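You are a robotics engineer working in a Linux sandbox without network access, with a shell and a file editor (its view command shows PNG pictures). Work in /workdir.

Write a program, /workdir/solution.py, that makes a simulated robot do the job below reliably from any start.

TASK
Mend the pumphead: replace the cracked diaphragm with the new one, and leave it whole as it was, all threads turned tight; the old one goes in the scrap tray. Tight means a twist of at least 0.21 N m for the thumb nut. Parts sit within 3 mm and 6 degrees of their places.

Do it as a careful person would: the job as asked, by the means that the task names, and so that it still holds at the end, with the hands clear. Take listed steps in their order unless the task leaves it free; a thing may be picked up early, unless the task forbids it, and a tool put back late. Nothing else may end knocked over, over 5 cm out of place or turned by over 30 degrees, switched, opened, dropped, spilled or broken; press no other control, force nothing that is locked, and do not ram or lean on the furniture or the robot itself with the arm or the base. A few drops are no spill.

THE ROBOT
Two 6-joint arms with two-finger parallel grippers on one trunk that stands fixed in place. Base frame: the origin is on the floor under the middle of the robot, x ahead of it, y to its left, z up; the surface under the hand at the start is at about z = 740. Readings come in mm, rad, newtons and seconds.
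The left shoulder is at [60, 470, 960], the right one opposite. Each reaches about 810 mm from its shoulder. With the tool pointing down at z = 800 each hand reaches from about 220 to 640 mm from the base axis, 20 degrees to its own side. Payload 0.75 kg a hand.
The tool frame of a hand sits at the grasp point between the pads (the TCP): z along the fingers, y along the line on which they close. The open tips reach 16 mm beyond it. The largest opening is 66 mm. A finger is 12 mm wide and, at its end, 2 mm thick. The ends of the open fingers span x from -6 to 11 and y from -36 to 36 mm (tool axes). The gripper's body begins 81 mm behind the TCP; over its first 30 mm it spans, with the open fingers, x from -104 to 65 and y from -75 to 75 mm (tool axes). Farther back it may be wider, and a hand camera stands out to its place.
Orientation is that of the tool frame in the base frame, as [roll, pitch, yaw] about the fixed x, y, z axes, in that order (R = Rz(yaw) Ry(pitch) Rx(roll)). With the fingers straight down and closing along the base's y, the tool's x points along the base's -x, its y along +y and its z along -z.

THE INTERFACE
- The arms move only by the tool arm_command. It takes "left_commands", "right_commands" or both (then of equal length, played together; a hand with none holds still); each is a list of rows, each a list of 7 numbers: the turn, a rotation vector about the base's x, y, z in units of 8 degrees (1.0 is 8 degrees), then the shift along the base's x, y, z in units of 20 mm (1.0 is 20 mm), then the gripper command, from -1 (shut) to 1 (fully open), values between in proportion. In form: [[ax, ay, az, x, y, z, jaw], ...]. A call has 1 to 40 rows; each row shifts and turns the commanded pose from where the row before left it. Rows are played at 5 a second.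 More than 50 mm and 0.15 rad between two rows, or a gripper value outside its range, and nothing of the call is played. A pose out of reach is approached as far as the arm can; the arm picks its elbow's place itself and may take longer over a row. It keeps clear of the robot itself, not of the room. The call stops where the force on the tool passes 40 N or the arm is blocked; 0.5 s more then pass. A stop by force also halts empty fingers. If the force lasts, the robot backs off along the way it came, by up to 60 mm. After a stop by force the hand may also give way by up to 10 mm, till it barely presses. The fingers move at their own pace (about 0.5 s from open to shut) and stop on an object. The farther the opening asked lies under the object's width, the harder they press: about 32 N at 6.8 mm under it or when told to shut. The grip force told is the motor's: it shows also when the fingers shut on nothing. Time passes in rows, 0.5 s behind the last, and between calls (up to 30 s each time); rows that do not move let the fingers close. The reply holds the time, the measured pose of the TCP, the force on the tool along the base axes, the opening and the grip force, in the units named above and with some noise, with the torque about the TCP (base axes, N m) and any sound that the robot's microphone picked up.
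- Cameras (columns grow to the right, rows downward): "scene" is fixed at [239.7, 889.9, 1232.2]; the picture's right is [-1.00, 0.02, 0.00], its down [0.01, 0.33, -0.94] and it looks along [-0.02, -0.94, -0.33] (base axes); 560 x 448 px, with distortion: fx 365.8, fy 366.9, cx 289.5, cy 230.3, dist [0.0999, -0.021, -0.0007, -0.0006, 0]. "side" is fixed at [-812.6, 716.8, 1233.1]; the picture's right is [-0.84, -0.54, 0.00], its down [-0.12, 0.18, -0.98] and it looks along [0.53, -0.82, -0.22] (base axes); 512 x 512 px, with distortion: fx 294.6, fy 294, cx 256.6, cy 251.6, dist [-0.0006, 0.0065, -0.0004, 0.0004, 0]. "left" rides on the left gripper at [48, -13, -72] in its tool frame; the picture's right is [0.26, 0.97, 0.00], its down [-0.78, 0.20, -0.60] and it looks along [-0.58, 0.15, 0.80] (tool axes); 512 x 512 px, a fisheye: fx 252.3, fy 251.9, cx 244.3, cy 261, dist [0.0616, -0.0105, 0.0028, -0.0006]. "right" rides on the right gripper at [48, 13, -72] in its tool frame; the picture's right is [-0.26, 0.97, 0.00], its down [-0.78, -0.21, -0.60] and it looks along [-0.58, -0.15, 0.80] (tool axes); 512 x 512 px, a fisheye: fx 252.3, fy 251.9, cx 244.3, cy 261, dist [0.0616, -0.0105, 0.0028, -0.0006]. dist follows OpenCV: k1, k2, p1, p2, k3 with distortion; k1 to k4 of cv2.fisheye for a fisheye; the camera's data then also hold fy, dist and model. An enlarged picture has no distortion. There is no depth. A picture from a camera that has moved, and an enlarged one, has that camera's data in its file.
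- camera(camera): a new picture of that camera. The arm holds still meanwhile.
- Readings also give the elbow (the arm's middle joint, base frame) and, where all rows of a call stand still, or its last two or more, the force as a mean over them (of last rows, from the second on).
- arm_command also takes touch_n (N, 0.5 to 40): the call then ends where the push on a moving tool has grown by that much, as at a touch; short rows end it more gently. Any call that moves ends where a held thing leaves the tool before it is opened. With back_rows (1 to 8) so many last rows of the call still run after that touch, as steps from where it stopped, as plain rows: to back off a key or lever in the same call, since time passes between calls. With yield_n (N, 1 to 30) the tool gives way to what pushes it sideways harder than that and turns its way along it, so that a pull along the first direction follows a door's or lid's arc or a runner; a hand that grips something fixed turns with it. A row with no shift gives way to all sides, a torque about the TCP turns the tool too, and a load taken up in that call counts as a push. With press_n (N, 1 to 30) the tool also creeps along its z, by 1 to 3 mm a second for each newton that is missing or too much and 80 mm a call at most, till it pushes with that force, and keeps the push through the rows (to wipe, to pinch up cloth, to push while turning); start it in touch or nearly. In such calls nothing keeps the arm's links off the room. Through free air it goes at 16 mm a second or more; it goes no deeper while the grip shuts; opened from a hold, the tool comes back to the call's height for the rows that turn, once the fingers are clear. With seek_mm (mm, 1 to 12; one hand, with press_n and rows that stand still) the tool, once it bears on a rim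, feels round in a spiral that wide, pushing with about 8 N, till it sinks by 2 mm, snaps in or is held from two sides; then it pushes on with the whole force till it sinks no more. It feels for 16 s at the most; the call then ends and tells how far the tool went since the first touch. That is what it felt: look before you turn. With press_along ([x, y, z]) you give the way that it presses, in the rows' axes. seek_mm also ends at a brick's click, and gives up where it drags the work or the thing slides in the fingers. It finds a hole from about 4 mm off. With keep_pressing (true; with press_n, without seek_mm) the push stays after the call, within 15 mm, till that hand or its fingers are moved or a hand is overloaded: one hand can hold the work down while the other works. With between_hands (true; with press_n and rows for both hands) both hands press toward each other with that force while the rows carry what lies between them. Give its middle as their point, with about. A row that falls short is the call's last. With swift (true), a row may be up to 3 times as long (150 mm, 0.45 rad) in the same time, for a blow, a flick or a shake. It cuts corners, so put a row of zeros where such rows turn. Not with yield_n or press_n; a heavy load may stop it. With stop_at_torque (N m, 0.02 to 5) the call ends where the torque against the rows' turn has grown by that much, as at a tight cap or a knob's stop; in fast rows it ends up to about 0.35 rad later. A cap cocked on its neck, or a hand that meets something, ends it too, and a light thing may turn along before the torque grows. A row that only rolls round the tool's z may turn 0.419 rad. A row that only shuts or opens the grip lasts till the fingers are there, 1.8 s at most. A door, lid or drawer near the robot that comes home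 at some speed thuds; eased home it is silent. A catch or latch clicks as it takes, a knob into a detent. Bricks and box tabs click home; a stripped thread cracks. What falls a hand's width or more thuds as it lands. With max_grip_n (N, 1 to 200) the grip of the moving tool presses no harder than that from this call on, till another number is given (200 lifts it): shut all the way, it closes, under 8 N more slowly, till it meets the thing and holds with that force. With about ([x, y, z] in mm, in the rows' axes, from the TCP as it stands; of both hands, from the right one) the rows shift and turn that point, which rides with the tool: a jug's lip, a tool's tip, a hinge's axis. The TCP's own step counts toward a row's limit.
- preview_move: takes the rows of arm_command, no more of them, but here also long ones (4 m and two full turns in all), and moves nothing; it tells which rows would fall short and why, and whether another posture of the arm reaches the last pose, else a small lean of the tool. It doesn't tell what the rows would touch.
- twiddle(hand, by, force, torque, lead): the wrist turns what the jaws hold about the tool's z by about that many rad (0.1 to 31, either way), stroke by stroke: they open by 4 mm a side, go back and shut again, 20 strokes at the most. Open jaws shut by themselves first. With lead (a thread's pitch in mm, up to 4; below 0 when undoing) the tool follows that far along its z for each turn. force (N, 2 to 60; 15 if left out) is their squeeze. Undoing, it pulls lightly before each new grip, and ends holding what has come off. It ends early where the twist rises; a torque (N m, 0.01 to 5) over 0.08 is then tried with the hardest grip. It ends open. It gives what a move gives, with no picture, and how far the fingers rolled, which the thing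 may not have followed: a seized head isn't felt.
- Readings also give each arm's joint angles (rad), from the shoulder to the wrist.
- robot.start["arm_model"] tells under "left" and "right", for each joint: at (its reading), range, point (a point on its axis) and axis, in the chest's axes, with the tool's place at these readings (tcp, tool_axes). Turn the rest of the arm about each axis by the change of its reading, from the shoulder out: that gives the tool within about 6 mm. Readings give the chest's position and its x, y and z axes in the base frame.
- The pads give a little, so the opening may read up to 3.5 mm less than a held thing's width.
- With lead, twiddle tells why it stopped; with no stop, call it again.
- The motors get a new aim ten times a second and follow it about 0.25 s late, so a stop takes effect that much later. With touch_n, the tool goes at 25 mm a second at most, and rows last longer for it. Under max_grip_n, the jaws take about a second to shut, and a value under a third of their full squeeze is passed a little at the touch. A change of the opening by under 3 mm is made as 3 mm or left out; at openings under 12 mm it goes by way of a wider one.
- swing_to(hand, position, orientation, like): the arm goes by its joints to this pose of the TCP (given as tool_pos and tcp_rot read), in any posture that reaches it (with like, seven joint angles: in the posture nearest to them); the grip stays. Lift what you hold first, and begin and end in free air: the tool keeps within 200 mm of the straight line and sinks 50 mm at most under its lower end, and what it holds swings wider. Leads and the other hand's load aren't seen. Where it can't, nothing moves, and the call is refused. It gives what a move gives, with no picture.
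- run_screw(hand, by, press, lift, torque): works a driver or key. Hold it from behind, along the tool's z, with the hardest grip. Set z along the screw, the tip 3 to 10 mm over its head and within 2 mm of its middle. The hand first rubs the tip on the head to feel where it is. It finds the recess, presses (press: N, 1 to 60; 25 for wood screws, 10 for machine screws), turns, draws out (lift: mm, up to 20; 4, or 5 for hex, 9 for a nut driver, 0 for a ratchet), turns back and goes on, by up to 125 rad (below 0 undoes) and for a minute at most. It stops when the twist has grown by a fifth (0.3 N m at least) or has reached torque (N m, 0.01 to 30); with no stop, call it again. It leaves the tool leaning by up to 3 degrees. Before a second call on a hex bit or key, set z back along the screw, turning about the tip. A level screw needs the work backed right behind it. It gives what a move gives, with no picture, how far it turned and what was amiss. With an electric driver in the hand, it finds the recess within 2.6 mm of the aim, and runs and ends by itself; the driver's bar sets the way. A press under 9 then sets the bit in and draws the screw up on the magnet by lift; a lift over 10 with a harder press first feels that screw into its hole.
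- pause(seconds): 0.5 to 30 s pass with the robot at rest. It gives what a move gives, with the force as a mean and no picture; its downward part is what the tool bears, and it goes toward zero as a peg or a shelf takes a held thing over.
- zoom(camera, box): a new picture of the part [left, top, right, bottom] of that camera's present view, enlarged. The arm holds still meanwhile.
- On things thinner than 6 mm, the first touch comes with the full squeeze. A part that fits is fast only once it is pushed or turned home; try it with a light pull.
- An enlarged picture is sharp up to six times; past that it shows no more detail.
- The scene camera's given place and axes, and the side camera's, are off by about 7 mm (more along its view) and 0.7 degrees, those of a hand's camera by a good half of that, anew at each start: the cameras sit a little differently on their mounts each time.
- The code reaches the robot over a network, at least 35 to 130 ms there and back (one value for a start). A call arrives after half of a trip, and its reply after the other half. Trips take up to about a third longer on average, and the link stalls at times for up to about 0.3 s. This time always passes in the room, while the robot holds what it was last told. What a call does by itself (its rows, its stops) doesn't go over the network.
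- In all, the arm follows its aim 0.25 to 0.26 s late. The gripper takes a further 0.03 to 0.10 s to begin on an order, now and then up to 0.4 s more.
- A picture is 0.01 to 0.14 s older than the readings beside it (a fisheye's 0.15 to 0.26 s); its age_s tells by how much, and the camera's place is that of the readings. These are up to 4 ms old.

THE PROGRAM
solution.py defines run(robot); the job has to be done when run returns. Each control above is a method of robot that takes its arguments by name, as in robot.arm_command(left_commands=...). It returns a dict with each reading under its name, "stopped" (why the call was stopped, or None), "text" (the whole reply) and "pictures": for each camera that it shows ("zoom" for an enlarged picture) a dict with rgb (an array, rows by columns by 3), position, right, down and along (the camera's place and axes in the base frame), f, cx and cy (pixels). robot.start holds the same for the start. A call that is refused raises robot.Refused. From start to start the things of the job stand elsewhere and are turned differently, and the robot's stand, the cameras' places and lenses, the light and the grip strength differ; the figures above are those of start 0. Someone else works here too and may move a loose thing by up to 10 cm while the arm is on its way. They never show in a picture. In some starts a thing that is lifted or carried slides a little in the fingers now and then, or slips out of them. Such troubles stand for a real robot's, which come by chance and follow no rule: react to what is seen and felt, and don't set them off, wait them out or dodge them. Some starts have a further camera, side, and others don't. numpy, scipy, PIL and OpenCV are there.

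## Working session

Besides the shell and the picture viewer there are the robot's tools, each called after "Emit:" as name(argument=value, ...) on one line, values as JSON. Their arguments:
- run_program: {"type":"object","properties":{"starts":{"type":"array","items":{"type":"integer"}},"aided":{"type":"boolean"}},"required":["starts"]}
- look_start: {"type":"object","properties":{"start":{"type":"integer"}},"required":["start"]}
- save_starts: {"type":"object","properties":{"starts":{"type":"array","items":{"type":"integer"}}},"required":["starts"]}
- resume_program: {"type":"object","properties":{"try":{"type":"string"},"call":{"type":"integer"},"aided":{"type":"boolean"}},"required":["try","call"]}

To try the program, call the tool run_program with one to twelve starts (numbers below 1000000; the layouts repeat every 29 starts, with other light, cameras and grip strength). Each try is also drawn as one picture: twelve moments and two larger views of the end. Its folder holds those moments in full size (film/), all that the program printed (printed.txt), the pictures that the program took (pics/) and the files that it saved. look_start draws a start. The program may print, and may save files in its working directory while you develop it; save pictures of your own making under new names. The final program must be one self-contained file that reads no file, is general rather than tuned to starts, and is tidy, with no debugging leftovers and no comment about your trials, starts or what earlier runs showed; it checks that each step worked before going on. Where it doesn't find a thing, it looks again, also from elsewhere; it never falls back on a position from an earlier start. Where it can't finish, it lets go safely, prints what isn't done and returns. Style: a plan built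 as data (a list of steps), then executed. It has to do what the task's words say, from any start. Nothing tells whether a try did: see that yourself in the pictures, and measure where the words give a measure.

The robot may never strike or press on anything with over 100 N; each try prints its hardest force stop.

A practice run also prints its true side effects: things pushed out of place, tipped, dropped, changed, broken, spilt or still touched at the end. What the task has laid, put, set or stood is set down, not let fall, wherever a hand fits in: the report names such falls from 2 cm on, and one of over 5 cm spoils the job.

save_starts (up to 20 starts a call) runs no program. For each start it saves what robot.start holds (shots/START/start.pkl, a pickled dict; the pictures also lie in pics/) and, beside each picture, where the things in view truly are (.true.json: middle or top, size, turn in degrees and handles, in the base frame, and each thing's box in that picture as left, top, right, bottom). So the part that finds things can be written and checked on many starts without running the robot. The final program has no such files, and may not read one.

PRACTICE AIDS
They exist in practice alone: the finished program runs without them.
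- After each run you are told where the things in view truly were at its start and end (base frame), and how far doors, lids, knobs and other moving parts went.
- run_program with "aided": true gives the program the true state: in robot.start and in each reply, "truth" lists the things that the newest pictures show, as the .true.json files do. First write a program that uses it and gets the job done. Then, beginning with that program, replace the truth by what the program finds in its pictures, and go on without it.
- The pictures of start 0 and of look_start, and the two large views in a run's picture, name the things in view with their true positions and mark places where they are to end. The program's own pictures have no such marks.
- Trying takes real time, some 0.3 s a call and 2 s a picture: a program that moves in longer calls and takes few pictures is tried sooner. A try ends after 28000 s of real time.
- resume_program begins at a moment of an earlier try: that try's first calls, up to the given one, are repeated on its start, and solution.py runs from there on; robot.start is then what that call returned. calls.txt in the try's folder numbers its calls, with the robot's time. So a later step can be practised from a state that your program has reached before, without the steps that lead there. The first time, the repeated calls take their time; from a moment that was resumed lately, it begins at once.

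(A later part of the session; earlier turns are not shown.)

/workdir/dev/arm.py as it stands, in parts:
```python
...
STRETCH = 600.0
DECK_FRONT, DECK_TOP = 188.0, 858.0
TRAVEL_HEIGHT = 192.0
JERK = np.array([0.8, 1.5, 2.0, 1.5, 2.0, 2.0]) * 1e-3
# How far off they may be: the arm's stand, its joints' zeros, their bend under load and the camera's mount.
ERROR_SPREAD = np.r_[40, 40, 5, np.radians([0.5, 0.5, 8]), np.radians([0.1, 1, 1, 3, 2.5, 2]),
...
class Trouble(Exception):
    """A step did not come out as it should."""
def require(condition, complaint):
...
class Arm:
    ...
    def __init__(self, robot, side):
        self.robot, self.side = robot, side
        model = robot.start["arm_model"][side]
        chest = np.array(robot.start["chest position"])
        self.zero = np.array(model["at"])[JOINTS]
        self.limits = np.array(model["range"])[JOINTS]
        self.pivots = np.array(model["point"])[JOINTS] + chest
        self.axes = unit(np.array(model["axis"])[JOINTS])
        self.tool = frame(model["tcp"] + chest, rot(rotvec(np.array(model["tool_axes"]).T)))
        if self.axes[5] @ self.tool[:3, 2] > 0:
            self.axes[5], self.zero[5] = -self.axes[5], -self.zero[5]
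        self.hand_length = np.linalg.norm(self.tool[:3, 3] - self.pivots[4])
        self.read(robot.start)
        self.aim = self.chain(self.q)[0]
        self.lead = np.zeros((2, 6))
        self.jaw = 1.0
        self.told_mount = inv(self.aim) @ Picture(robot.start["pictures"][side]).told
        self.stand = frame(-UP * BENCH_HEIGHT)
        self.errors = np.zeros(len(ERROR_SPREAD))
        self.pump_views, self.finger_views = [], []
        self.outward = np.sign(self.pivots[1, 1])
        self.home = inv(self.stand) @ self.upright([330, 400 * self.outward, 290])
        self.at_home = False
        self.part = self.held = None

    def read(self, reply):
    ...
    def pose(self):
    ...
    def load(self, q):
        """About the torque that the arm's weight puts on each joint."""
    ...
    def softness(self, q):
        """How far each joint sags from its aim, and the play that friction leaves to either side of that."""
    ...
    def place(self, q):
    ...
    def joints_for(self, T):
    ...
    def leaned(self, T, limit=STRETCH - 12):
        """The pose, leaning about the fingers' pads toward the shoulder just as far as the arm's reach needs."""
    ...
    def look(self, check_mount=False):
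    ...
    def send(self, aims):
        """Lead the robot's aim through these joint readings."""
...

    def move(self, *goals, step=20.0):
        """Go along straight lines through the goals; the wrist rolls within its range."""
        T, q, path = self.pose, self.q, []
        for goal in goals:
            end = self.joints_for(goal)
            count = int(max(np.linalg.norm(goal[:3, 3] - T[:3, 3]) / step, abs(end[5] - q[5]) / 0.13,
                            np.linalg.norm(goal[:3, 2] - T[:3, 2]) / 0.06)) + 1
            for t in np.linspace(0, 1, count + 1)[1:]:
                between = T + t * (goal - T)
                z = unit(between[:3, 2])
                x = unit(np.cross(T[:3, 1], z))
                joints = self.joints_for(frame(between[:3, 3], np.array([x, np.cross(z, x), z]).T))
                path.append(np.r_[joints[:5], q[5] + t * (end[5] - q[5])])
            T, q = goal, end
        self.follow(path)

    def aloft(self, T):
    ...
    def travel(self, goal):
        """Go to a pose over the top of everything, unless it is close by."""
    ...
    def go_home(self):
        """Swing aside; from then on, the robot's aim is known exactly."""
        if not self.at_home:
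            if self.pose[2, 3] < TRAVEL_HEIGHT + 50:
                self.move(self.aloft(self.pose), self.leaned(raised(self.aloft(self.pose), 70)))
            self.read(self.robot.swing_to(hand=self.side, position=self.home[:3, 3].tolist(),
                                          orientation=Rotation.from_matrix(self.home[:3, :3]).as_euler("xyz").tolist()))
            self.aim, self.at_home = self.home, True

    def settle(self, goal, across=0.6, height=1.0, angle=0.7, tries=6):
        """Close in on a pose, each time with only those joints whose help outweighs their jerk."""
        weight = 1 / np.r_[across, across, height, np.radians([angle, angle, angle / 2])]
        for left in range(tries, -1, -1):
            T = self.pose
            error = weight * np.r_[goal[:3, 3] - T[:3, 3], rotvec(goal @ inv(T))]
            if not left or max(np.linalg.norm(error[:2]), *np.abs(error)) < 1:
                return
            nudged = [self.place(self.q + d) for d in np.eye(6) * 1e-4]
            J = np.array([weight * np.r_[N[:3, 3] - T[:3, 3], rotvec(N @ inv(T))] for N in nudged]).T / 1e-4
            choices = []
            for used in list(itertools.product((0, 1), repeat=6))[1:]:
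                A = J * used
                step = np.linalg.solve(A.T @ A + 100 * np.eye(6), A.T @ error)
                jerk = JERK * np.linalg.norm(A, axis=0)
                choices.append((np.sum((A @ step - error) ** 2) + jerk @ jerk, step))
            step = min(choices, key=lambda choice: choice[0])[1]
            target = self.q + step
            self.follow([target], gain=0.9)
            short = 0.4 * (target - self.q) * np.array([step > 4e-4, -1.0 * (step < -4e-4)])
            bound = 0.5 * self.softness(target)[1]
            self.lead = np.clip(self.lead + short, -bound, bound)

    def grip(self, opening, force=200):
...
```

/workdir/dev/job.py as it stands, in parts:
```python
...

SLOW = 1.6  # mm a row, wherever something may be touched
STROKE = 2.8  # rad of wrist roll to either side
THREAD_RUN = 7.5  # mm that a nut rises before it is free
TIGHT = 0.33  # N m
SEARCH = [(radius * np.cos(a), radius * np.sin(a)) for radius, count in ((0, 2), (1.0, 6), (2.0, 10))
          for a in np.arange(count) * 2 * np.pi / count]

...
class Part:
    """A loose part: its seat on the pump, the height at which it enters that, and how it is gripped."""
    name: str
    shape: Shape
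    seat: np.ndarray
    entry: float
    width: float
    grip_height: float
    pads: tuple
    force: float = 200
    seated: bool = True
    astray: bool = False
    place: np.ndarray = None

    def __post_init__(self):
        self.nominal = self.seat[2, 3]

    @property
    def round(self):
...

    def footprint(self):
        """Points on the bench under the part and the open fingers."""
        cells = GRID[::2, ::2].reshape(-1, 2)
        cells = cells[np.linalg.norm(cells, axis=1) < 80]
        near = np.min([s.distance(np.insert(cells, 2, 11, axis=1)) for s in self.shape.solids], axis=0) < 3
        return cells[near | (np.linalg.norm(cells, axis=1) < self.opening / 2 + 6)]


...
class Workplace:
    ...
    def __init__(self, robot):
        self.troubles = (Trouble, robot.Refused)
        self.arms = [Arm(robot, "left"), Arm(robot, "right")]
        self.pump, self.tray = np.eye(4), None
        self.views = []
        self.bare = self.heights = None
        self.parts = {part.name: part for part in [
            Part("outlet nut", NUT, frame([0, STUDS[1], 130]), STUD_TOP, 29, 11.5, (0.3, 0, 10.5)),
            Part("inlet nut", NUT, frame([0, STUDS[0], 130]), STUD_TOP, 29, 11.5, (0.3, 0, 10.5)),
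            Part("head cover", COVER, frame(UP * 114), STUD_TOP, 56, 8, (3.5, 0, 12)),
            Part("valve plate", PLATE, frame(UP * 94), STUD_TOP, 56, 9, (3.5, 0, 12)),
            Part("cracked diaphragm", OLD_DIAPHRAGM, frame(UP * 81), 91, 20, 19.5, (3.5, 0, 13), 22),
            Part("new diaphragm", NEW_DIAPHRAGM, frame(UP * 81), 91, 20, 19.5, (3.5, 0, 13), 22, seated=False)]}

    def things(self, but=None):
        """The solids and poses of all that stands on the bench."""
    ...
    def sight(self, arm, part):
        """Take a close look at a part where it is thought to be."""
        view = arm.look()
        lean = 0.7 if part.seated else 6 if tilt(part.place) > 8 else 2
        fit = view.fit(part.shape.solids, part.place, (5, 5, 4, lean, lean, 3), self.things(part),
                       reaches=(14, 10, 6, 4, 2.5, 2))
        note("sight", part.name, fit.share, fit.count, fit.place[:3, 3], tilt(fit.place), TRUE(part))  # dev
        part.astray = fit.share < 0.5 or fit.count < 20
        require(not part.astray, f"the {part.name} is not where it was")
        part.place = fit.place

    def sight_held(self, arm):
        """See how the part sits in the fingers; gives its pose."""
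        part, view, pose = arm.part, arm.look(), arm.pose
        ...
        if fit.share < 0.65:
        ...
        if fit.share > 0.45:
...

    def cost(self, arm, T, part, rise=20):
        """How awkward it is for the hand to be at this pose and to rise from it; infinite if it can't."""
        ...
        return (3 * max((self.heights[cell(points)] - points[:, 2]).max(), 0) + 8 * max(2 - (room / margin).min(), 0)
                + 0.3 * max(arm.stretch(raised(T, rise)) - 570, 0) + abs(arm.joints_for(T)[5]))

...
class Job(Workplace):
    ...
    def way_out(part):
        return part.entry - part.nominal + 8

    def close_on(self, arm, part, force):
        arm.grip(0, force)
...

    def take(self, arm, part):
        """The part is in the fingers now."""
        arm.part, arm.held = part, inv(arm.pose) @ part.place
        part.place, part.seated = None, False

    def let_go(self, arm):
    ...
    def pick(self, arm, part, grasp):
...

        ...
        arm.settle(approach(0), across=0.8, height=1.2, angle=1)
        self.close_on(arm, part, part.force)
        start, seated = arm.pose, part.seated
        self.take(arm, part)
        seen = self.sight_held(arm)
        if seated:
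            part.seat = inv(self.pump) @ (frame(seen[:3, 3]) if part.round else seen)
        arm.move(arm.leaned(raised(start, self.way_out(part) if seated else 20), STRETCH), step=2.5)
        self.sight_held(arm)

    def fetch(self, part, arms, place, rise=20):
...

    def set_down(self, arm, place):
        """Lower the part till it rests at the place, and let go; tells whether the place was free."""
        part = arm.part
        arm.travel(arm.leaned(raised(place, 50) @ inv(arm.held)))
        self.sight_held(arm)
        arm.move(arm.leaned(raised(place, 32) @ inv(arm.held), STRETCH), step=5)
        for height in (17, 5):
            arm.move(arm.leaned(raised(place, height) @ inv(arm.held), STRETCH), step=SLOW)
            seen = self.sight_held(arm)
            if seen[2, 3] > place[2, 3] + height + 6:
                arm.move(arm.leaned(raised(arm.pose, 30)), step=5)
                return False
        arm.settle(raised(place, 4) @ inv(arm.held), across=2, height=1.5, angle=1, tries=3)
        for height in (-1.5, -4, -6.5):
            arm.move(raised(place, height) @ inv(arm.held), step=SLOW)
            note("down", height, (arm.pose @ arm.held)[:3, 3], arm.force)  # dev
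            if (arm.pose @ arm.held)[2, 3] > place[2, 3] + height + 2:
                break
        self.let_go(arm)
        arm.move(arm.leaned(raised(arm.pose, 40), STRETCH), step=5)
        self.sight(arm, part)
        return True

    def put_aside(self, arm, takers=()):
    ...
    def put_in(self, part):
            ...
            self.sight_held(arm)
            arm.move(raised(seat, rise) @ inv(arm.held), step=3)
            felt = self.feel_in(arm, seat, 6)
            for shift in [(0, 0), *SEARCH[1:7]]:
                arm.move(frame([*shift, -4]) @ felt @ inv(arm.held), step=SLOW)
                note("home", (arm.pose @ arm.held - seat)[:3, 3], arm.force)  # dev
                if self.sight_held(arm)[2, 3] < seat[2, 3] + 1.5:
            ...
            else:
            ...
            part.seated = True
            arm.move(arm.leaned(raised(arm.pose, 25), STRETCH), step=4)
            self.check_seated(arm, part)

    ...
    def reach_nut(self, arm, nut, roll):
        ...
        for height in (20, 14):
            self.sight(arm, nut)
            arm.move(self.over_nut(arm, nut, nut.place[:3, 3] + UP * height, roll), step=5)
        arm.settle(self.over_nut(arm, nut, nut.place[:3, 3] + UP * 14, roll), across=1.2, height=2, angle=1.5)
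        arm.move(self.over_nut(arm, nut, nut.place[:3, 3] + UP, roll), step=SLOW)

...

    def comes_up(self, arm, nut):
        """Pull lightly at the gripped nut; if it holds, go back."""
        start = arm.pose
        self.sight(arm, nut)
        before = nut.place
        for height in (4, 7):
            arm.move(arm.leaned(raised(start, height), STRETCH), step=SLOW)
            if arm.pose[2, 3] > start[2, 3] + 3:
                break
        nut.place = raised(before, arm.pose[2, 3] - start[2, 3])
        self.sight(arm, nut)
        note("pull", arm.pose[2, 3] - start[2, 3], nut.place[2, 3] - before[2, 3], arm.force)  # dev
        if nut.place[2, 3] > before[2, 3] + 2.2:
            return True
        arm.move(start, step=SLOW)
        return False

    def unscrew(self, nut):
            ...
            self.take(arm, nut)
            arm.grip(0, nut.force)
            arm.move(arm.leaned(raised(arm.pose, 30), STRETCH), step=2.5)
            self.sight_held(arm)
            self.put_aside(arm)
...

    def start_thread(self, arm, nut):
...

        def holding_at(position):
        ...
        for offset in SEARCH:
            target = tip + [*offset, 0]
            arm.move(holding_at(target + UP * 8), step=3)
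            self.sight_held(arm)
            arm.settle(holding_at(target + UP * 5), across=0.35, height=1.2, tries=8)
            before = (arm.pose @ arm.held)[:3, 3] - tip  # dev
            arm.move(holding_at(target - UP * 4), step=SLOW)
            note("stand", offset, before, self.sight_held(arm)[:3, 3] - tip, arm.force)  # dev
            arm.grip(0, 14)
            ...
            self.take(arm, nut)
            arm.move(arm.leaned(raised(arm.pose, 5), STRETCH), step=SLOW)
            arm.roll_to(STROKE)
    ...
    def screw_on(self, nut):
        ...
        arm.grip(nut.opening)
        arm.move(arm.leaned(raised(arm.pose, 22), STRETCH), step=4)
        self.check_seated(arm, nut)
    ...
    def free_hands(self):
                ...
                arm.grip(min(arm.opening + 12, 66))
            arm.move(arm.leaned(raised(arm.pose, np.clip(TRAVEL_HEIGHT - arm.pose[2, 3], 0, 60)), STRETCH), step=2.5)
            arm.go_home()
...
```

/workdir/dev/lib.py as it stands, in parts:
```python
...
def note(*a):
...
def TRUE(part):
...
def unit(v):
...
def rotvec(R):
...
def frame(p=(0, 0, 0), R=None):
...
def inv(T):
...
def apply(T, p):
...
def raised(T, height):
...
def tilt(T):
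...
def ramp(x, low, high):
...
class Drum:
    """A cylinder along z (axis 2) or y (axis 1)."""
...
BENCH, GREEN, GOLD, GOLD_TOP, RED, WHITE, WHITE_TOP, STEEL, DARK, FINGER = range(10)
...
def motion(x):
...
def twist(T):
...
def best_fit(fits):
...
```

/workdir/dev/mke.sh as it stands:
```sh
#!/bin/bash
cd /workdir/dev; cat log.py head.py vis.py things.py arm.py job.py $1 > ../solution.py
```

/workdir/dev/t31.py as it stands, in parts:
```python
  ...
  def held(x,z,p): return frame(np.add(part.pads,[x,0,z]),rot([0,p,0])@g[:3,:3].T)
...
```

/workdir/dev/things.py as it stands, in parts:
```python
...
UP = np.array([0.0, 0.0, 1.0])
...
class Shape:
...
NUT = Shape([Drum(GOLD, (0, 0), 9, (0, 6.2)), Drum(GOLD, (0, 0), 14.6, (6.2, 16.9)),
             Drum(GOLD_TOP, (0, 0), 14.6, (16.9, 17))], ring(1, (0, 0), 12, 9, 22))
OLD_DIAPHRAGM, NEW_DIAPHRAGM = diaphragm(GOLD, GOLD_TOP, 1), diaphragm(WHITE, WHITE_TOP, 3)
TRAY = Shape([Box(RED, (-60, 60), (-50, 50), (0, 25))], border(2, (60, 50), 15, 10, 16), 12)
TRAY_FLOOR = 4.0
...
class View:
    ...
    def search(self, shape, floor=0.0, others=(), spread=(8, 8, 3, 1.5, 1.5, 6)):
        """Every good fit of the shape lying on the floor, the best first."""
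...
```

```bash
cd /workdir/dev && cat > ed.py <<'E'
class Ed:
    def __init__(s,f): s.f=f; s.s=open(f).read()
    def __enter__(s): return s
    def __exit__(s,t,*a):
        if t is None: open(s.f,'w').write(s.s)
    def rep(s,a,b,n=1):
        assert s.s.count(a)>=1,a
        if n: assert s.s.count(a)==n,(a,s.s.count(a))
        s.s=s.s.replace(a,b)
    def fn(s,name,text):
        "replace a def (method or function) by text"
        import re
        m=list(re.finditer(r'^( *)def '+name+r'\(',s.s,re.M)); assert len(m)==1,(name,len(m)); m=m[0]
        e=re.compile(r'\n+(?= {0,%d}\S)'%len(m.group(1))).search(s.s,m.end()); end=e.start() if e else len(s.s.rstrip())
        s.s=s.s[:m.start()]+text.strip('\n')+s.s[end:] if text else s.s[:m.start()].rstrip('\n')+s.s[end:]
E
python3 - <<'E'
from ed import Ed
with Ed('things.py') as e:
    e.rep("TRAY = Shape(","OLD_IN_RECESS = [Drum(GOLD, (0, 0), 25.05, (13, 13.1)), *OLD_DIAPHRAGM.solids[1:]]\nTRAY = Shape(")
with Ed('arm.py') as e:
    e.rep("JERK = np.array([0.8, 1.5, 2.0, 1.5, 2.0, 2.0]) * 1e-3\n","JERK = np.array([0.3] * 3 + [0.0013] * 3)  # mm and rad by which any move may miss\n")
    e.rep("self.lead = np.zeros((2, 6))","self.drift = np.zeros(6)")
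    e.fn('follow','''
    def follow(self, path, gain=1.0, free=True, relax=True):
        """Go through joint readings, each joint's aim leading by its play; in free air, learn from the miss."""
        start = before = self.q
        aims = []
        for q in path:
            way = np.sign(q - before) * ramp(np.abs(q - before), 1e-4, 4e-4)
            sag, play = self.softness(q)
            middle = q - sag - self.drift
            aims.append(middle + gain * way * play)
            before = q
        self.send(aims + [aims[-1], middle if relax else aims[-1]])
        if free:
            moved = np.sign(self.q - start) * (np.abs(self.q - start) > 1e-3)
            miss = self.q - q + np.where(way == 0, moved, np.sign(way) - gain * way) * play
            self.drift += 0.3 * np.clip(miss, -0.025, 0.025) * ((np.abs(way) == 1) | (moved != 0))
''')
    e.rep('def move(self, *goals, step=20.0):','def move(self, *goals, step=20.0, **manner):')
    e.rep('''        self.follow(path)
''','''        self.follow(path, **manner)

    def press(self, goal, step=SLOW):
        """Go slowly toward a pose, in touch or not; tells how far above it the hand stays."""
        self.move(self.leaned(goal, STRETCH), step=step, free=False)
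        return self.pose[2, 3] - goal[2, 3]
''')
    e.rep("TRAVEL_HEIGHT = 192.0\n","TRAVEL_HEIGHT = 192.0\nSLOW = 1.6  # mm a row, wherever something may be touched\n")
    e.rep("self.aim, self.at_home = self.home, True","self.aim, self.drift, self.at_home = self.home, np.zeros(6), True")
    e.rep('''                self.move(self.aloft(self.pose), self.leaned(raised(self.aloft(self.pose), 70)))
''','''                self.move(self.aloft(self.pose), self.leaned(raised(self.aloft(self.pose), 60)))
''')
    e.fn('settle','''
    def settle(self, goal, across=0.6, height=1.0, angle=0.7, tries=6):
        """Close in on a pose, each time with only those joints whose help outweighs their jerk."""
        weight = 1 / np.r_[across, across, height, np.radians([angle, angle, angle / 2])]
        for _ in range(tries):
            T = self.pose
            error = weight * np.r_[goal[:3, 3] - T[:3, 3], rotvec(goal @ inv(T))]
            if max(np.linalg.norm(error[:2]), *np.abs(error)) < 1:
                return
            if np.abs(self.joints_for(goal) - self.q).max() > 0.05:
                self.move(goal, step=SLOW)
                continue
            nudged = [self.place(self.q + d) for d in np.eye(6) * 1e-4]
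            J = np.array([weight * np.r_[N[:3, 3] - T[:3, 3], rotvec(N @ inv(T))] for N in nudged]).T / 1e-4
            jerks = np.linalg.solve(J, np.diag(weight * JERK))
            choices = []
            for used in list(itertools.product((0, 1), repeat=6))[1:]:
                A = J * used
                step = np.linalg.solve(A.T @ A + 400 * np.eye(6), A.T @ error)
                choices.append((np.sum((A @ step - error) ** 2) + 400 * step @ step + np.sum((A @ jerks) ** 2), step))
            self.follow([self.q + min(choices, key=lambda choice: choice[0])[1]], gain=0.9)
''')
with Ed('job.py') as e:
    e.rep("SLOW = 1.6  # mm a row, wherever something may be touched\n","")
    e.rep('''SEARCH = [(radius * np.cos(a), radius * np.sin(a)) for radius, count in ((0, 2), (1.0, 6), (2.0, 10))
          for a in np.arange(count) * 2 * np.pi / count]''','''SEARCH = [0.4 * np.sqrt(max(k - 2, 0)) * np.array([np.cos(2.4 * k), np.sin(2.4 * k), 0]) for k in range(28)]''')
    e.rep("    force: float = 200\n","    roll: float = 0.0\n")
    e.rep("(3.5, 0, 13), 22","(3.5, 0, 12), np.pi / 2",2)
    e.rep("self.close_on(arm, part, part.force)","self.close_on(arm, part)")
    e.rep("def close_on(self, arm, part, force):","def close_on(self, arm, part, force=200):")
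    e.rep("arm.grip(0, nut.force)","arm.grip(0)")
    e.rep("+ abs(arm.joints_for(T)[5]))","+ 2 * abs(abs(arm.joints_for(T)[5]) - part.roll))")
    e.rep('''    def footprint(self):''','''    def squared(self, held):
        """Its pose in the tool's frame, once the pads have centred it and turned it square to them."""
        x, z = np.array([0, 1 if self.round else np.sign(held[1, 0]), 0]), unit(held[:3, 2] * [1, 0, 1])
        middle = apply(held, UP * self.grip_height) * [1, 0, 1]
        return frame(middle, np.array([x, np.cross(z, x), z]).T) @ frame(-UP * self.grip_height)

    def footprint(self):''')
    e.rep('''        fit = view.fit(part.shape.solids, part.place, (5, 5, 4, lean, lean, 3), self.things(part),
                       reaches=(14, 10, 6, 4, 2.5, 2))''','''        solids = OLD_IN_RECESS if part.shape is OLD_DIAPHRAGM and part.seated else part.shape.solids
        fit = view.fit(solids, part.place, (5, 5, 4, lean, lean, 3), self.things(part), reaches=(14, 10, 6, 4, 2.5, 2))''')
    e.fn('sight_held','''
    def sight_held(self, arm, margin=0.08):
        """See whether the part has slid in the fingers: a new pose must fit better by the margin. Gives its pose."""
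        part, view = arm.part, arm.look()
        require(arm.opening > part.width - 6, f"the {part.name} slipped out of the fingers")
        middle = frame(UP * part.grip_height)
        fit_from = functools.partial(view.fit, [solid.moved(-middle[:3, 3]) for solid in part.shape.solids],
                                     spread=(0.3, 2, 2, 4, 0.5, 0.3), others=self.things(), either_way=True)
        kept = fit_from(arm.pose @ arm.held @ middle, spread=[0.1] * 6, reaches=(2.5, 2))
        guess = arm.pose @ part.squared(arm.held) @ middle
        fit = fit_from(guess)
        if fit.share < 0.7:
            fit = best_fit(fit_from(guess @ motion(np.array([0, y, z, pitch, 0, 0])))
                           for y, z, pitch in itertools.product((0, -5, 5), (0, -4), (0, -0.2, 0.2)))
        before = arm.held  # dev
        if fit.share > max(0.5, kept.share + margin):
            arm.held = inv(arm.pose) @ fit.place @ inv(middle)
        note("held", part.name, kept.share, fit.share, fit.count, "" if before is arm.held else twist(inv(before @ middle) @ arm.held @ middle) * D, "at", (arm.pose @ arm.held)[:3, 3], tilt(arm.pose @ arm.held), TRUE(part))  # dev
        return arm.pose @ arm.held
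''')
    e.rep("part.entry - part.nominal + 8","part.entry - part.nominal + 11")
    e.rep("arm.part, arm.held = part, inv(arm.pose) @ part.place","arm.part, arm.held = part, part.squared(inv(arm.pose) @ part.place)")
    e.rep('''        start, seated = arm.pose, part.seated
        self.take(arm, part)
        seen = self.sight_held(arm)
        if seated:
            part.seat = inv(self.pump) @ (frame(seen[:3, 3]) if part.round else seen)
        arm.move(arm.leaned(raised(start, self.way_out(part) if seated else 20), STRETCH), step=2.5)
        self.sight_held(arm)
''','''        rise = self.way_out(part) if part.seated else 20
        if part.seated:
            self.note_seat(arm, part)
        self.take(arm, part)
        arm.press(raised(arm.pose, rise), step=2.5)
        self.sight_held(arm, -1)
''')
    e.rep('''    def take(self''','''    def note_seat(self, arm, part):
        """Remember where this very hand finds the gripped part seated."""
        self.sight(arm, part)
        seen = inv(self.pump) @ part.place
        if part.shape is NUT:
            part.seat = frame([*seen[:2, 3], part.nominal])
        elif abs(seen[2, 3] - part.nominal) < 2:
            part.seat = frame(seen[:3, 3]) if part.round else seen

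    def take(self''')
    e.rep('''                    self.sight(arm, nut)
                    nut.seat = inv(self.pump) @ frame([*nut.place[:2, 3], nut.nominal])
''','''                    self.note_seat(arm, nut)
''')
    e.fn('set_down','''
    def set_down(self, arm, place):
        """Lower the part till it rests at the place, and let go; tells whether the place was free."""
        part = arm.part
        arm.travel(arm.leaned(raised(place, 50) @ inv(arm.held)))
        self.sight_held(arm)
        arm.move(arm.leaned(raised(place, 32) @ inv(arm.held), STRETCH), step=5)
        for height in (17, 6):
            arm.press(raised(place, height) @ inv(arm.held))
            if self.sight_held(arm)[2, 3] > place[2, 3] + height + 6:
                arm.press(raised(arm.pose, 30), step=5)
                return False
        arm.settle(raised(place, 5) @ inv(arm.held), across=2, height=2, angle=1.5, tries=3)
        for depth in (1.5, 4, 6.5):
            short = arm.press(raised(place, -depth) @ inv(arm.held))
            note("down", depth, (arm.pose @ arm.held)[:3, 3], arm.force)  # dev
            if short > 2:
                break
        self.let_go(arm)
        arm.press(raised(arm.pose, 40), step=5)
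        self.sight(arm, part)
        return True
''')
    e.fn('feel_in','''
    def feel_in(self, arm, seat):
        """Lower the part lightly at its seat, then at places all round, until it sinks in; gives the seat as felt."""
        part = arm.part
        for offset in SEARCH:
            mouth = frame(offset + UP * (part.entry - part.nominal)) @ seat
            arm.move(arm.leaned(raised(mouth, 11) @ inv(arm.held), STRETCH), step=3)
            self.sight_held(arm)
            T = mouth @ inv(arm.held)
            require(self.cost(arm, seat @ inv(arm.held), part, part.entry - part.nominal + 4) < np.inf,
                    f"the {part.name} sits badly in the fingers")
            arm.move(raised(T, 5.5), step=SLOW, relax=False)
            note("peck", part.name, offset[:2], "before", (arm.pose @ arm.held - mouth)[:3, 3], np.degrees(rotvec(arm.pose @ inv(T))))  # dev
            if all(arm.press(raised(T, -depth)) < 2.2 for depth in (3.5, 6)):
                seen = self.sight_held(arm)
                if seen[2, 3] < mouth[2, 3] - 3 and tilt(inv(seat) @ seen) < 4:
                    return frame((seen - seat)[:3, 3] * [1, 1, 0]) @ seat
            note("  after", (arm.pose @ arm.held - mouth)[:3, 3], arm.force)  # dev
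        raise Trouble(f"the {part.name} does not go in")
''')
    e.rep('''            arm.move(raised(seat, rise) @ inv(arm.held), step=3)
            felt = self.feel_in(arm, seat, 6)
            for shift in [(0, 0), *SEARCH[1:7]]:
                arm.move(frame([*shift, -4]) @ felt @ inv(arm.held), step=SLOW)
''','''            arm.move(arm.leaned(raised(seat, rise + 5) @ inv(arm.held), STRETCH), step=4)
            felt = self.feel_in(arm, seat)
            for shift in SEARCH[2::3]:
                arm.press(frame(shift - 4 * UP) @ felt @ inv(arm.held))
''')
    e.rep('''            arm.move(arm.leaned(raised(arm.pose, 25), STRETCH), step=4)
''','''            arm.press(raised(arm.pose, 25), step=4)
''')
    e.fn('comes_up','''
    def comes_up(self, arm, nut):
        """Pull lightly at the gripped nut, which has just been seen; if it holds, go back."""
        start, before = arm.pose, nut.place
        for height in (5, 8):
            if arm.press(raised(start, height)) + height > 4:
                break
        nut.place = raised(before, (arm.pose - start)[2, 3] / 2)
        self.sight(arm, nut)
        note("pull", arm.pose[2, 3] - start[2, 3], nut.place[2, 3] - before[2, 3], arm.force)  # dev
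        if nut.place[2, 3] > before[2, 3] + 2.5:
            return True
        arm.press(start)
        return False
''')
    e.rep("arm.move(arm.leaned(raised(arm.pose, 30), STRETCH), step=2.5)\n            self.sight_held(arm)","arm.press(raised(arm.pose, 30), step=2.5)\n            self.sight_held(arm, -1)")
    e.rep('''            target = tip + [*offset, 0]
            arm.move(holding_at(target + UP * 8), step=3)
            self.sight_held(arm)
            arm.settle(holding_at(target + UP * 5), across=0.35, height=1.2, tries=8)
            before = (arm.pose @ arm.held)[:3, 3] - tip  # dev
            arm.move(holding_at(target - UP * 4), step=SLOW)
''','''            arm.move(holding_at(tip + offset + UP * 12), step=3)
            self.sight_held(arm)
            arm.move(holding_at(tip + offset + UP * 6.5), step=SLOW, relax=False)
            before = (arm.pose @ arm.held)[:3, 3] - tip  # dev
            arm.press(holding_at(tip + offset - UP * 3))
''')
    e.rep("arm.move(arm.leaned(raised(arm.pose, 5), STRETCH), step=SLOW)","arm.press(raised(arm.pose, 5))")
    e.rep("arm.move(arm.leaned(raised(arm.pose, 22), STRETCH), step=4)","arm.press(raised(arm.pose, 22), step=4)")
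    e.rep("arm.move(arm.leaned(raised(arm.pose, np.clip(TRAVEL_HEIGHT - arm.pose[2, 3], 0, 60)), STRETCH), step=2.5)","arm.press(raised(arm.pose, np.clip(TRAVEL_HEIGHT - arm.pose[2, 3], 0, 60)), step=2.5)")
E
grep -n "STRETCH), step" job.py; python3 - <<'E'
import sys; sys.path.insert(0,'/workdir/dev')
from util import *
L=load('016_start17'); r=L[1][3]; print(L[0][3]['right_tool_pos'],L[0][3]['right_joint angles']); print(r['right_tool_pos'],r['right_joint angles'])
L=load('015_start17'); print([(e[3]['right_tool_pos'],e[3]['right_joint angles']) for e in L if e[0] in(100,102) and e[1]!='look'])
E
```

```text
373:        arm.move(arm.leaned(raised(place, 32) @ inv(arm.held), STRETCH), step=5)
435:            arm.move(arm.leaned(raised(mouth, 11) @ inv(arm.held), STRETCH), step=3)
458:            arm.move(arm.leaned(raised(seat, rise + 5) @ inv(arm.held), STRETCH), step=4)
[372.1, -84.4, 945.3] [0.901, 0.494, 0.0, 1.246, -0.028, 1.372, -2.449]
[372.5, -81.7, 1124.7] [0.899, 0.696, 0.0, 0.265, -0.019, 2.107, -2.471]
[([264.6, -141.6, 802.8], [1.04, 0.405, 0.0, 1.943, -0.07, 0.798, 0.264]), ([263.4, -142.4, 1000.1], [1.038, 0.106, 0.0, 1.641, -0.047, 1.4, 0.22])]
```

```bash
cd /workdir/dev; ls; cat mk.sh; wc -l *.py; ls ..
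```

```text
arm.py
devrun.py
dims.py
e1.py
e2.py
e3.py
e4.py
e5.py
e6.py
e7.py
e8.py
e9.py
ed.py
head.py
job.py
kin.py
lib.py
lib0.py
log.py
mk.sh
mke.sh
model.py
model2.py
nt.sh
ov.py
rd.py
rj.py
rk.py
rl.py
rm.py
sh.py
t1.py
t10.py
t11.py
t12.py
t13.py
t2.py
t20.py
t21.py
t3.py
t30.py
t31.py
t32.py
t4.py
t5.py
t6.py
t7.py
t8.py
t9.py
things.py
tr.py
util.py
vis.py
#!/bin/bash
# mk.sh [run step [last]]
cd /workdir/dev
cat log.py head.py vis.py things.py arm.py job.py > lib.py
cp lib.py ../solution.py
if [ -n "$2" ]; then echo "RESUME=('$1',$2)"; grep "=== STEP $2 " ../runs/$1/notes.txt >&2; else echo "RESUME=None"; fi >> ../solution.py
echo "LAST=${3:-99}" >> ../solution.py
sed "s/\${TRIES}/${TRIES:-2}/" devrun.py | tee -a ../solution.py >> lib.py
python3 -c "import lib"
   299 arm.py
    37 devrun.py
    34 dims.py
    25 e1.py
    13 e2.py
    70 e3.py
    72 e4.py
    14 e5.py
    61 e6.py
    22 e7.py
    14 e8.py
    16 e9.py
    15 ed.py
    12 head.py
   648 job.py
    10 kin.py
  1494 lib.py
    33 lib0.py
    31 log.py
    32 model.py
    26 model2.py
    13 ov.py
     7 rd.py
    20 rj.py
    33 rk.py
    17 rl.py
    31 rm.py
     9 sh.py
    20 t1.py
    15 t10.py
    41 t11.py
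    13 t12.py
     6 t13.py
     9 t2.py
    13 t20.py
    22 t21.py
    28 t3.py
    19 t30.py
    25 t31.py
    10 t32.py
    21 t4.py
     9 t5.py
    31 t6.py
     7 t7.py
    23 t8.py
    23 t9.py
   171 things.py
     9 tr.py
    23 util.py
   318 vis.py
  3964 total
dev
mont.py
pics
runs
shots
solution.py
start0
summ.py
```

```bash
cd /workdir/dev; cat head.py arm.py
```

```text
"""Mends the pump head: takes it apart, swaps the cracked diaphragm for the new one and builds it up again."""

import functools
import itertools
from dataclasses import dataclass

import cv2
import numpy as np
from scipy import ndimage
from scipy.optimize import least_squares
from scipy.spatial import ConvexHull
from scipy.spatial.transform import Rotation


# ---------------------------------------------------------------- the arms

JOINTS = [0, 1, 3, 4, 5, 6]
STRETCH = 600.0
DECK_FRONT, DECK_TOP = 188.0, 858.0
TRAVEL_HEIGHT = 192.0
SLOW = 1.6  # mm a row, wherever something may be touched
JERK = np.array([0.3] * 3 + [0.0013] * 3)  # mm and rad by which any move may miss
# How far off they may be: the arm's stand, its joints' zeros, their bend under load and the camera's mount.
ERROR_SPREAD = np.r_[40, 40, 5, np.radians([0.5, 0.5, 8]), np.radians([0.1, 1, 1, 3, 2.5, 2]),
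                     1e-6, 4e-3, 5e-3, 8e-3, 8e-3, 1e-6, 3, 3, 4, np.radians([0.3, 0.3, 0.3])]


class Trouble(Exception):
    """A step did not come out as it should."""


def require(condition, complaint):
    if not condition:
        raise Trouble(complaint)


def turn_between(a, b, axis):
    return np.arctan2(np.cross(a, b) @ axis, a @ b - (a @ axis) * (b @ axis))


class Arm:
    """One arm with its hand and camera. Its poses are true ones, in the frame that the pump had at first."""

    def __init__(self, robot, side):
        self.robot, self.side = robot, side
        model = robot.start["arm_model"][side]
        chest = np.array(robot.start["chest position"])
        self.zero = np.array(model["at"])[JOINTS]
        self.limits = np.array(model["range"])[JOINTS]
        self.pivots = np.array(model["point"])[JOINTS] + chest
        self.axes = unit(np.array(model["axis"])[JOINTS])
        self.tool = frame(model["tcp"] + chest, rot(rotvec(np.array(model["tool_axes"]).T)))
        if self.axes[5] @ self.tool[:3, 2] > 0:
            self.axes[5], self.zero[5] = -self.axes[5], -self.zero[5]
        self.hand_length = np.linalg.norm(self.tool[:3, 3] - self.pivots[4])
        self.read(robot.start)
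        self.aim = self.chain(self.q)[0]
        self.drift = np.zeros(6)
        self.jaw = 1.0
        self.told_mount = inv(self.aim) @ Picture(robot.start["pictures"][side]).told
        self.stand = frame(-UP * BENCH_HEIGHT)
        self.errors = np.zeros(len(ERROR_SPREAD))
        self.pump_views, self.finger_views = [], []
        self.outward = np.sign(self.pivots[1, 1])
        self.home = inv(self.stand) @ self.upright([330, 400 * self.outward, 290])
        self.at_home = False
        self.part = self.held = None

    def read(self, reply):
        told = frame(reply[f"{self.side}_tool_pos"],
                     Rotation.from_euler("xyz", reply[f"{self.side}_tcp_rot"]).as_matrix())
        self.q = self.unchain(told)
        self.opening = reply[f"{self.side}_grip_width"]
        self.torque = -told[:3, 2] @ reply[f"{self.side}_wrist_torque"]
        self.force = reply[f"{self.side}_contact_force"]  # dev
        return reply

    def chain(self, q):
        """The tool's pose and the joints' pivots and axes at these readings, in the base frame."""
        T, pivots, axes = np.eye(4), [], []
        for pivot, axis, angle in zip(self.pivots, self.axes, q - self.zero):
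            pivots.append(apply(T, pivot))
            axes.append(T[:3, :3] @ axis)
            R = rot(axis * angle)
            T = T @ frame(pivot - R @ pivot, R)
        return T @ self.tool, np.array(pivots), np.array(axes)

    def unchain(self, T):
        """The readings at which the tool has this pose in the base frame, elbow up."""
        a, (_, shoulder, elbow, _, wrist, _) = self.axes, self.pivots
        move = T @ inv(self.tool)
        goal, upper, fore = apply(move, wrist) - shoulder, elbow - shoulder, wrist - elbow
        cosine = (goal @ goal - upper @ upper - fore @ fore) / (2 * np.sqrt((upper @ upper) * (fore @ fore)))
        d = np.zeros(6)
        d[2] = np.arccos(np.clip(cosine, -1, 1)) - turn_between(upper, fore, a[2])
        d[0] = turn_between(wrist - shoulder, goal, a[0])
        d[1] = turn_between(upper + rot(a[2] * d[2]) @ fore, rot(-a[0] * d[0]) @ goal, a[1])
        rest = (rot(a[0] * d[0]) @ rot(a[1] * d[1]) @ rot(a[2] * d[2])).T @ move[:3, :3]
        bend = turn_between(a[3], a[5], a[4])
        d[4] = np.sign(bend) * np.arccos(np.clip(a[3] @ rest @ a[5], -1, 1)) - bend
        d[3] = turn_between(rot(a[4] * d[4]) @ a[5], rest @ a[5], a[3])
        d[5] = turn_between(a[4], (rot(a[3] * d[3]) @ rot(a[4] * d[4])).T @ rest @ a[4], a[5])
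        return (self.zero + d + np.pi) % (2 * np.pi) - np.pi

    @property
    def base(self):
        return motion(self.errors[:6]) @ self.stand

    @property
    def mount(self):
        return motion(self.errors[18:]) @ self.told_mount

    @property
    def shoulder(self):
        return apply(self.base, self.pivots[1])

    @property
    def pose(self):
        return self.place(self.q)

    def load(self, q):
        """About the torque that the arm's weight puts on each joint."""
        T, pivots, axes = self.chain(q)
        lumps = (np.array([pivots[1], pivots[2], pivots[4]]) + [pivots[2], pivots[4], T[:3, 3]]) / 2
        levers = np.array([(lumps[first:] - pivot).sum(0) for first, pivot in zip((0, 0, 1, 2, 2, 2), pivots)])
        return 0.008 * (levers[:, 0] * axes[:, 1] - levers[:, 1] * axes[:, 0])

    def misreading(self, q):
        """How far the joints truly are from their readings: an offset, and a bend under load."""
        return self.errors[6:12] + self.errors[12:18] * self.load(q)

    def softness(self, q):
        """How far each joint sags from its aim, and the play that friction leaves to either side of that."""
        load = self.load(q)[1]
        return np.array([[0, 1.5 + 2.45 * load, 7.5, 0, 0, 0], [2.0, 3 + 1.7 * load, 9, 3.5, 4, 2]]) * 1e-3

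    def place(self, q):
        return self.base @ self.chain(q + self.misreading(q))[0]

    def joints_for(self, T):
        true = self.unchain(inv(self.base) @ T)
        return true - self.misreading(true - self.misreading(true))

    def distance(self, T):
        return np.linalg.norm((T[:3, 3] - self.shoulder)[:2])

    def stretch(self, T):
        return np.linalg.norm(T[:3, 3] - self.hand_length * T[:3, 2] - self.shoulder)

    def reaches(self, T, opening):
        """Whether the joints allow the pose, with the hand clear of the robot's own deck."""
        if self.stretch(T) > STRETCH:
            return False
        q = self.joints_for(T)
        x, _, z = apply(self.chain(q)[0], hand_points(opening)).T
        return not ((x < DECK_FRONT) & (z < DECK_TOP)).any() and (np.abs(q - self.limits.mean(1))
                                                                  < np.ptp(self.limits, axis=1) / 2 - 0.14).all()

    def upright(self, position, roll=0.0):
        """The pose with the fingers down at a place; at no roll, the camera is on the shoulder's side."""
        x = rot(UP * roll) @ unit((self.shoulder - position) * [1, 1, 0])
        return frame(position, np.array([x, np.cross(-UP, x), -UP]).T)

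    def leaned(self, T, limit=STRETCH - 12):
        """The pose, leaning about the fingers' pads toward the shoulder just as far as the arm's reach needs."""
        pads = apply(T, UP * 11)
        step = frame(pads, rot(unit(np.cross(UP, self.shoulder - pads)) * np.radians(0.25))) @ frame(-pads)
        for _ in range(200):
            if self.stretch(T) < limit:
                break
            T = step @ T
        return T

    def lookout(self, position, roll=0.0):
        """A pose high over a place, or as near to that as the arm gets."""
        away = (position - self.shoulder) * [1, 1, 0]
        return self.leaned(self.upright(position + unit(away) * np.clip(np.linalg.norm(away), 260, 620) - away, roll), 580)

    def calibrate(self):
        """Fit the arm's and the camera's errors to all sightings of the pump and of the fingers."""
        def misfit(x):
            self.errors = x * ERROR_SPREAD
            mount = self.mount
            return np.concatenate([x] + [w @ twist(self.place(q) @ mount @ T) for q, T, w in self.pump_views]
                                  + [w @ twist(mount @ T) for T, w in self.finger_views])

        misfit(least_squares(misfit, self.errors / ERROR_SPREAD, loss="soft_l1", f_scale=3, max_nfev=25).x)

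    def look(self, check_mount=False):
        self.read(self.robot.pause(seconds=0.5))
        pic = Picture(self.robot.camera(camera=self.side)["pictures"][self.side])
        if check_mount:
            shifts = [np.zeros(3)] if self.finger_views else np.vstack([np.zeros(3), 5 * np.eye(3), -5 * np.eye(3)])
            fit = best_fit(Fit(pic, fingers(self.opening, DARK), inv(self.mount) @ frame(shift), (4, 4, 4, 0.3, 0.3, 0.3),
                               reaches=(14, 10, 6, 4, 2), prior=inv(self.mount)) for shift in shifts)
            if fit.share > 0.8:
                self.finger_views.append((fit.pose, fit.trust(0.3, 0.001)))
                self.calibrate()
            note("fingers", self.side, fit.share)  # dev
        keep("look", (WHO(), self.side, self.pose, self.mount, self.opening))  # dev
        return View(pic, self.pose @ self.mount, [(fingers(self.opening), inv(self.mount))])

    def play(self, rows, **options):
        for first in range(0, len(rows), 40):
            commands = [[float(v) for v in (*row, self.jaw)] for row in rows[first:first + 40]]
            reply = self.read(self.robot.arm_command(**{f"{self.side}_commands": commands}, **options))
            if reply["stopped"] or "out of reach" in reply["text"]:
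                self.aim = self.chain(self.q)[0]
                raise Trouble(reply["stopped"] or f"the {self.side} arm fell short")

    def send(self, aims):
        """Lead the robot's aim through these joint readings."""
        rows = []
        for aim in aims:
            T = self.chain(aim)[0]
            row = np.r_[rotvec(T @ inv(self.aim)) / np.radians(8), (T[:3, 3] - self.aim[:3, 3]) / 20]
            parts = int(max(np.linalg.norm(row[:3]) / 1.05, np.linalg.norm(row[3:]) / 2.4)) + 1
            rows += [row / parts] * parts
            self.aim = T
        self.at_home = False
        self.play(rows)

    def follow(self, path, gain=1.0, free=True, relax=True):
        """Go through joint readings, each joint's aim leading by its play; in free air, learn from the miss."""
        start = before = self.q
        aims = []
        for q in path:
            way = np.sign(q - before) * ramp(np.abs(q - before), 1e-4, 4e-4)
            sag, play = self.softness(q)
            middle = q - sag - self.drift
            aims.append(middle + gain * way * play)
            before = q
        self.send(aims + [aims[-1], middle if relax else aims[-1]])
        if free:
            moved = np.sign(self.q - start) * (np.abs(self.q - start) > 1e-3)
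            miss = self.q - q + np.where(way == 0, moved, np.sign(way) - gain * way) * play
            self.drift += 0.3 * np.clip(miss, -0.025, 0.025) * ((np.abs(way) == 1) | (moved != 0))

    def move(self, *goals, step=20.0, **manner):
        """Go along straight lines through the goals; the wrist rolls within its range."""
        T, q, path = self.pose, self.q, []
        for goal in goals:
            end = self.joints_for(goal)
            count = int(max(np.linalg.norm(goal[:3, 3] - T[:3, 3]) / step, abs(end[5] - q[5]) / 0.13,
                            np.linalg.norm(goal[:3, 2] - T[:3, 2]) / 0.06)) + 1
            for t in np.linspace(0, 1, count + 1)[1:]:
                between = T + t * (goal - T)
                z = unit(between[:3, 2])
                x = unit(np.cross(T[:3, 1], z))
                joints = self.joints_for(frame(between[:3, 3], np.array([x, np.cross(z, x), z]).T))
                path.append(np.r_[joints[:5], q[5] + t * (end[5] - q[5])])
            T, q = goal, end
        self.follow(path, **manner)

    def press(self, goal, step=SLOW):
        """Go slowly toward a pose, in touch or not; tells how far above it the hand stays."""
        self.move(self.leaned(goal, STRETCH), step=step, free=False)
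        return self.pose[2, 3] - goal[2, 3]

    def aloft(self, T):
        return self.leaned(raised(T, max(TRAVEL_HEIGHT - T[2, 3], 0)))

    def travel(self, goal):
        """Go to a pose over the top of everything, unless it is close by."""
        here = self.pose
        near = np.linalg.norm((goal - here)[:2, 3]) < 15 and abs(self.joints_for(goal)[5] - self.q[5]) < 0.2
        self.move(*([] if near else [self.aloft(here), self.aloft(goal)]), goal)

    def go_home(self):
        """Swing aside; from then on, the robot's aim is known exactly."""
        if not self.at_home:
            if self.pose[2, 3] < TRAVEL_HEIGHT + 50:
                self.move(self.aloft(self.pose), self.leaned(raised(self.aloft(self.pose), 60)))
            self.read(self.robot.swing_to(hand=self.side, position=self.home[:3, 3].tolist(),
                                          orientation=Rotation.from_matrix(self.home[:3, :3]).as_euler("xyz").tolist()))
            self.aim, self.drift, self.at_home = self.home, np.zeros(6), True

    def settle(self, goal, across=0.6, height=1.0, angle=0.7, tries=6):
        """Close in on a pose, each time with only those joints whose help outweighs their jerk."""
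        weight = 1 / np.r_[across, across, height, np.radians([angle, angle, angle / 2])]
        for _ in range(tries):
            T = self.pose
            error = weight * np.r_[goal[:3, 3] - T[:3, 3], rotvec(goal @ inv(T))]
            if max(np.linalg.norm(error[:2]), *np.abs(error)) < 1:
                return
            if np.abs(self.joints_for(goal) - self.q).max() > 0.05:
                self.move(goal, step=SLOW)
                continue
            nudged = [self.place(self.q + d) for d in np.eye(6) * 1e-4]
            J = np.array([weight * np.r_[N[:3, 3] - T[:3, 3], rotvec(N @ inv(T))] for N in nudged]).T / 1e-4
            jerks = np.linalg.solve(J, np.diag(weight * JERK))
            choices = []
            for used in list(itertools.product((0, 1), repeat=6))[1:]:
                A = J * used
                step = np.linalg.solve(A.T @ A + 400 * np.eye(6), A.T @ error)
                choices.append((np.sum((A @ step - error) ** 2) + 400 * step @ step + np.sum((A @ jerks) ** 2), step))
            self.follow([self.q + min(choices, key=lambda choice: choice[0])[1]], gain=0.9)

    def grip(self, opening, force=200):
        self.jaw = opening / 33 - 1
        self.play(np.zeros((3, 6)), max_grip_n=force)

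    def roll(self, by, pace=0.36):
        """Turn only the wrist's last joint; seen from above, a positive angle is anticlockwise."""
        count = int(abs(by) / pace) + 1
        turn = -self.aim[:3, 2] * by
        self.aim = frame(self.aim[:3, 3], rot(turn) @ self.aim[:3, :3])
        self.play([np.r_[turn / count / np.radians(8), 0, 0, 0]] * count)

    def roll_to(self, angle, pace=0.36):
        self.roll(angle - self.unchain(self.aim)[5], pace)
```

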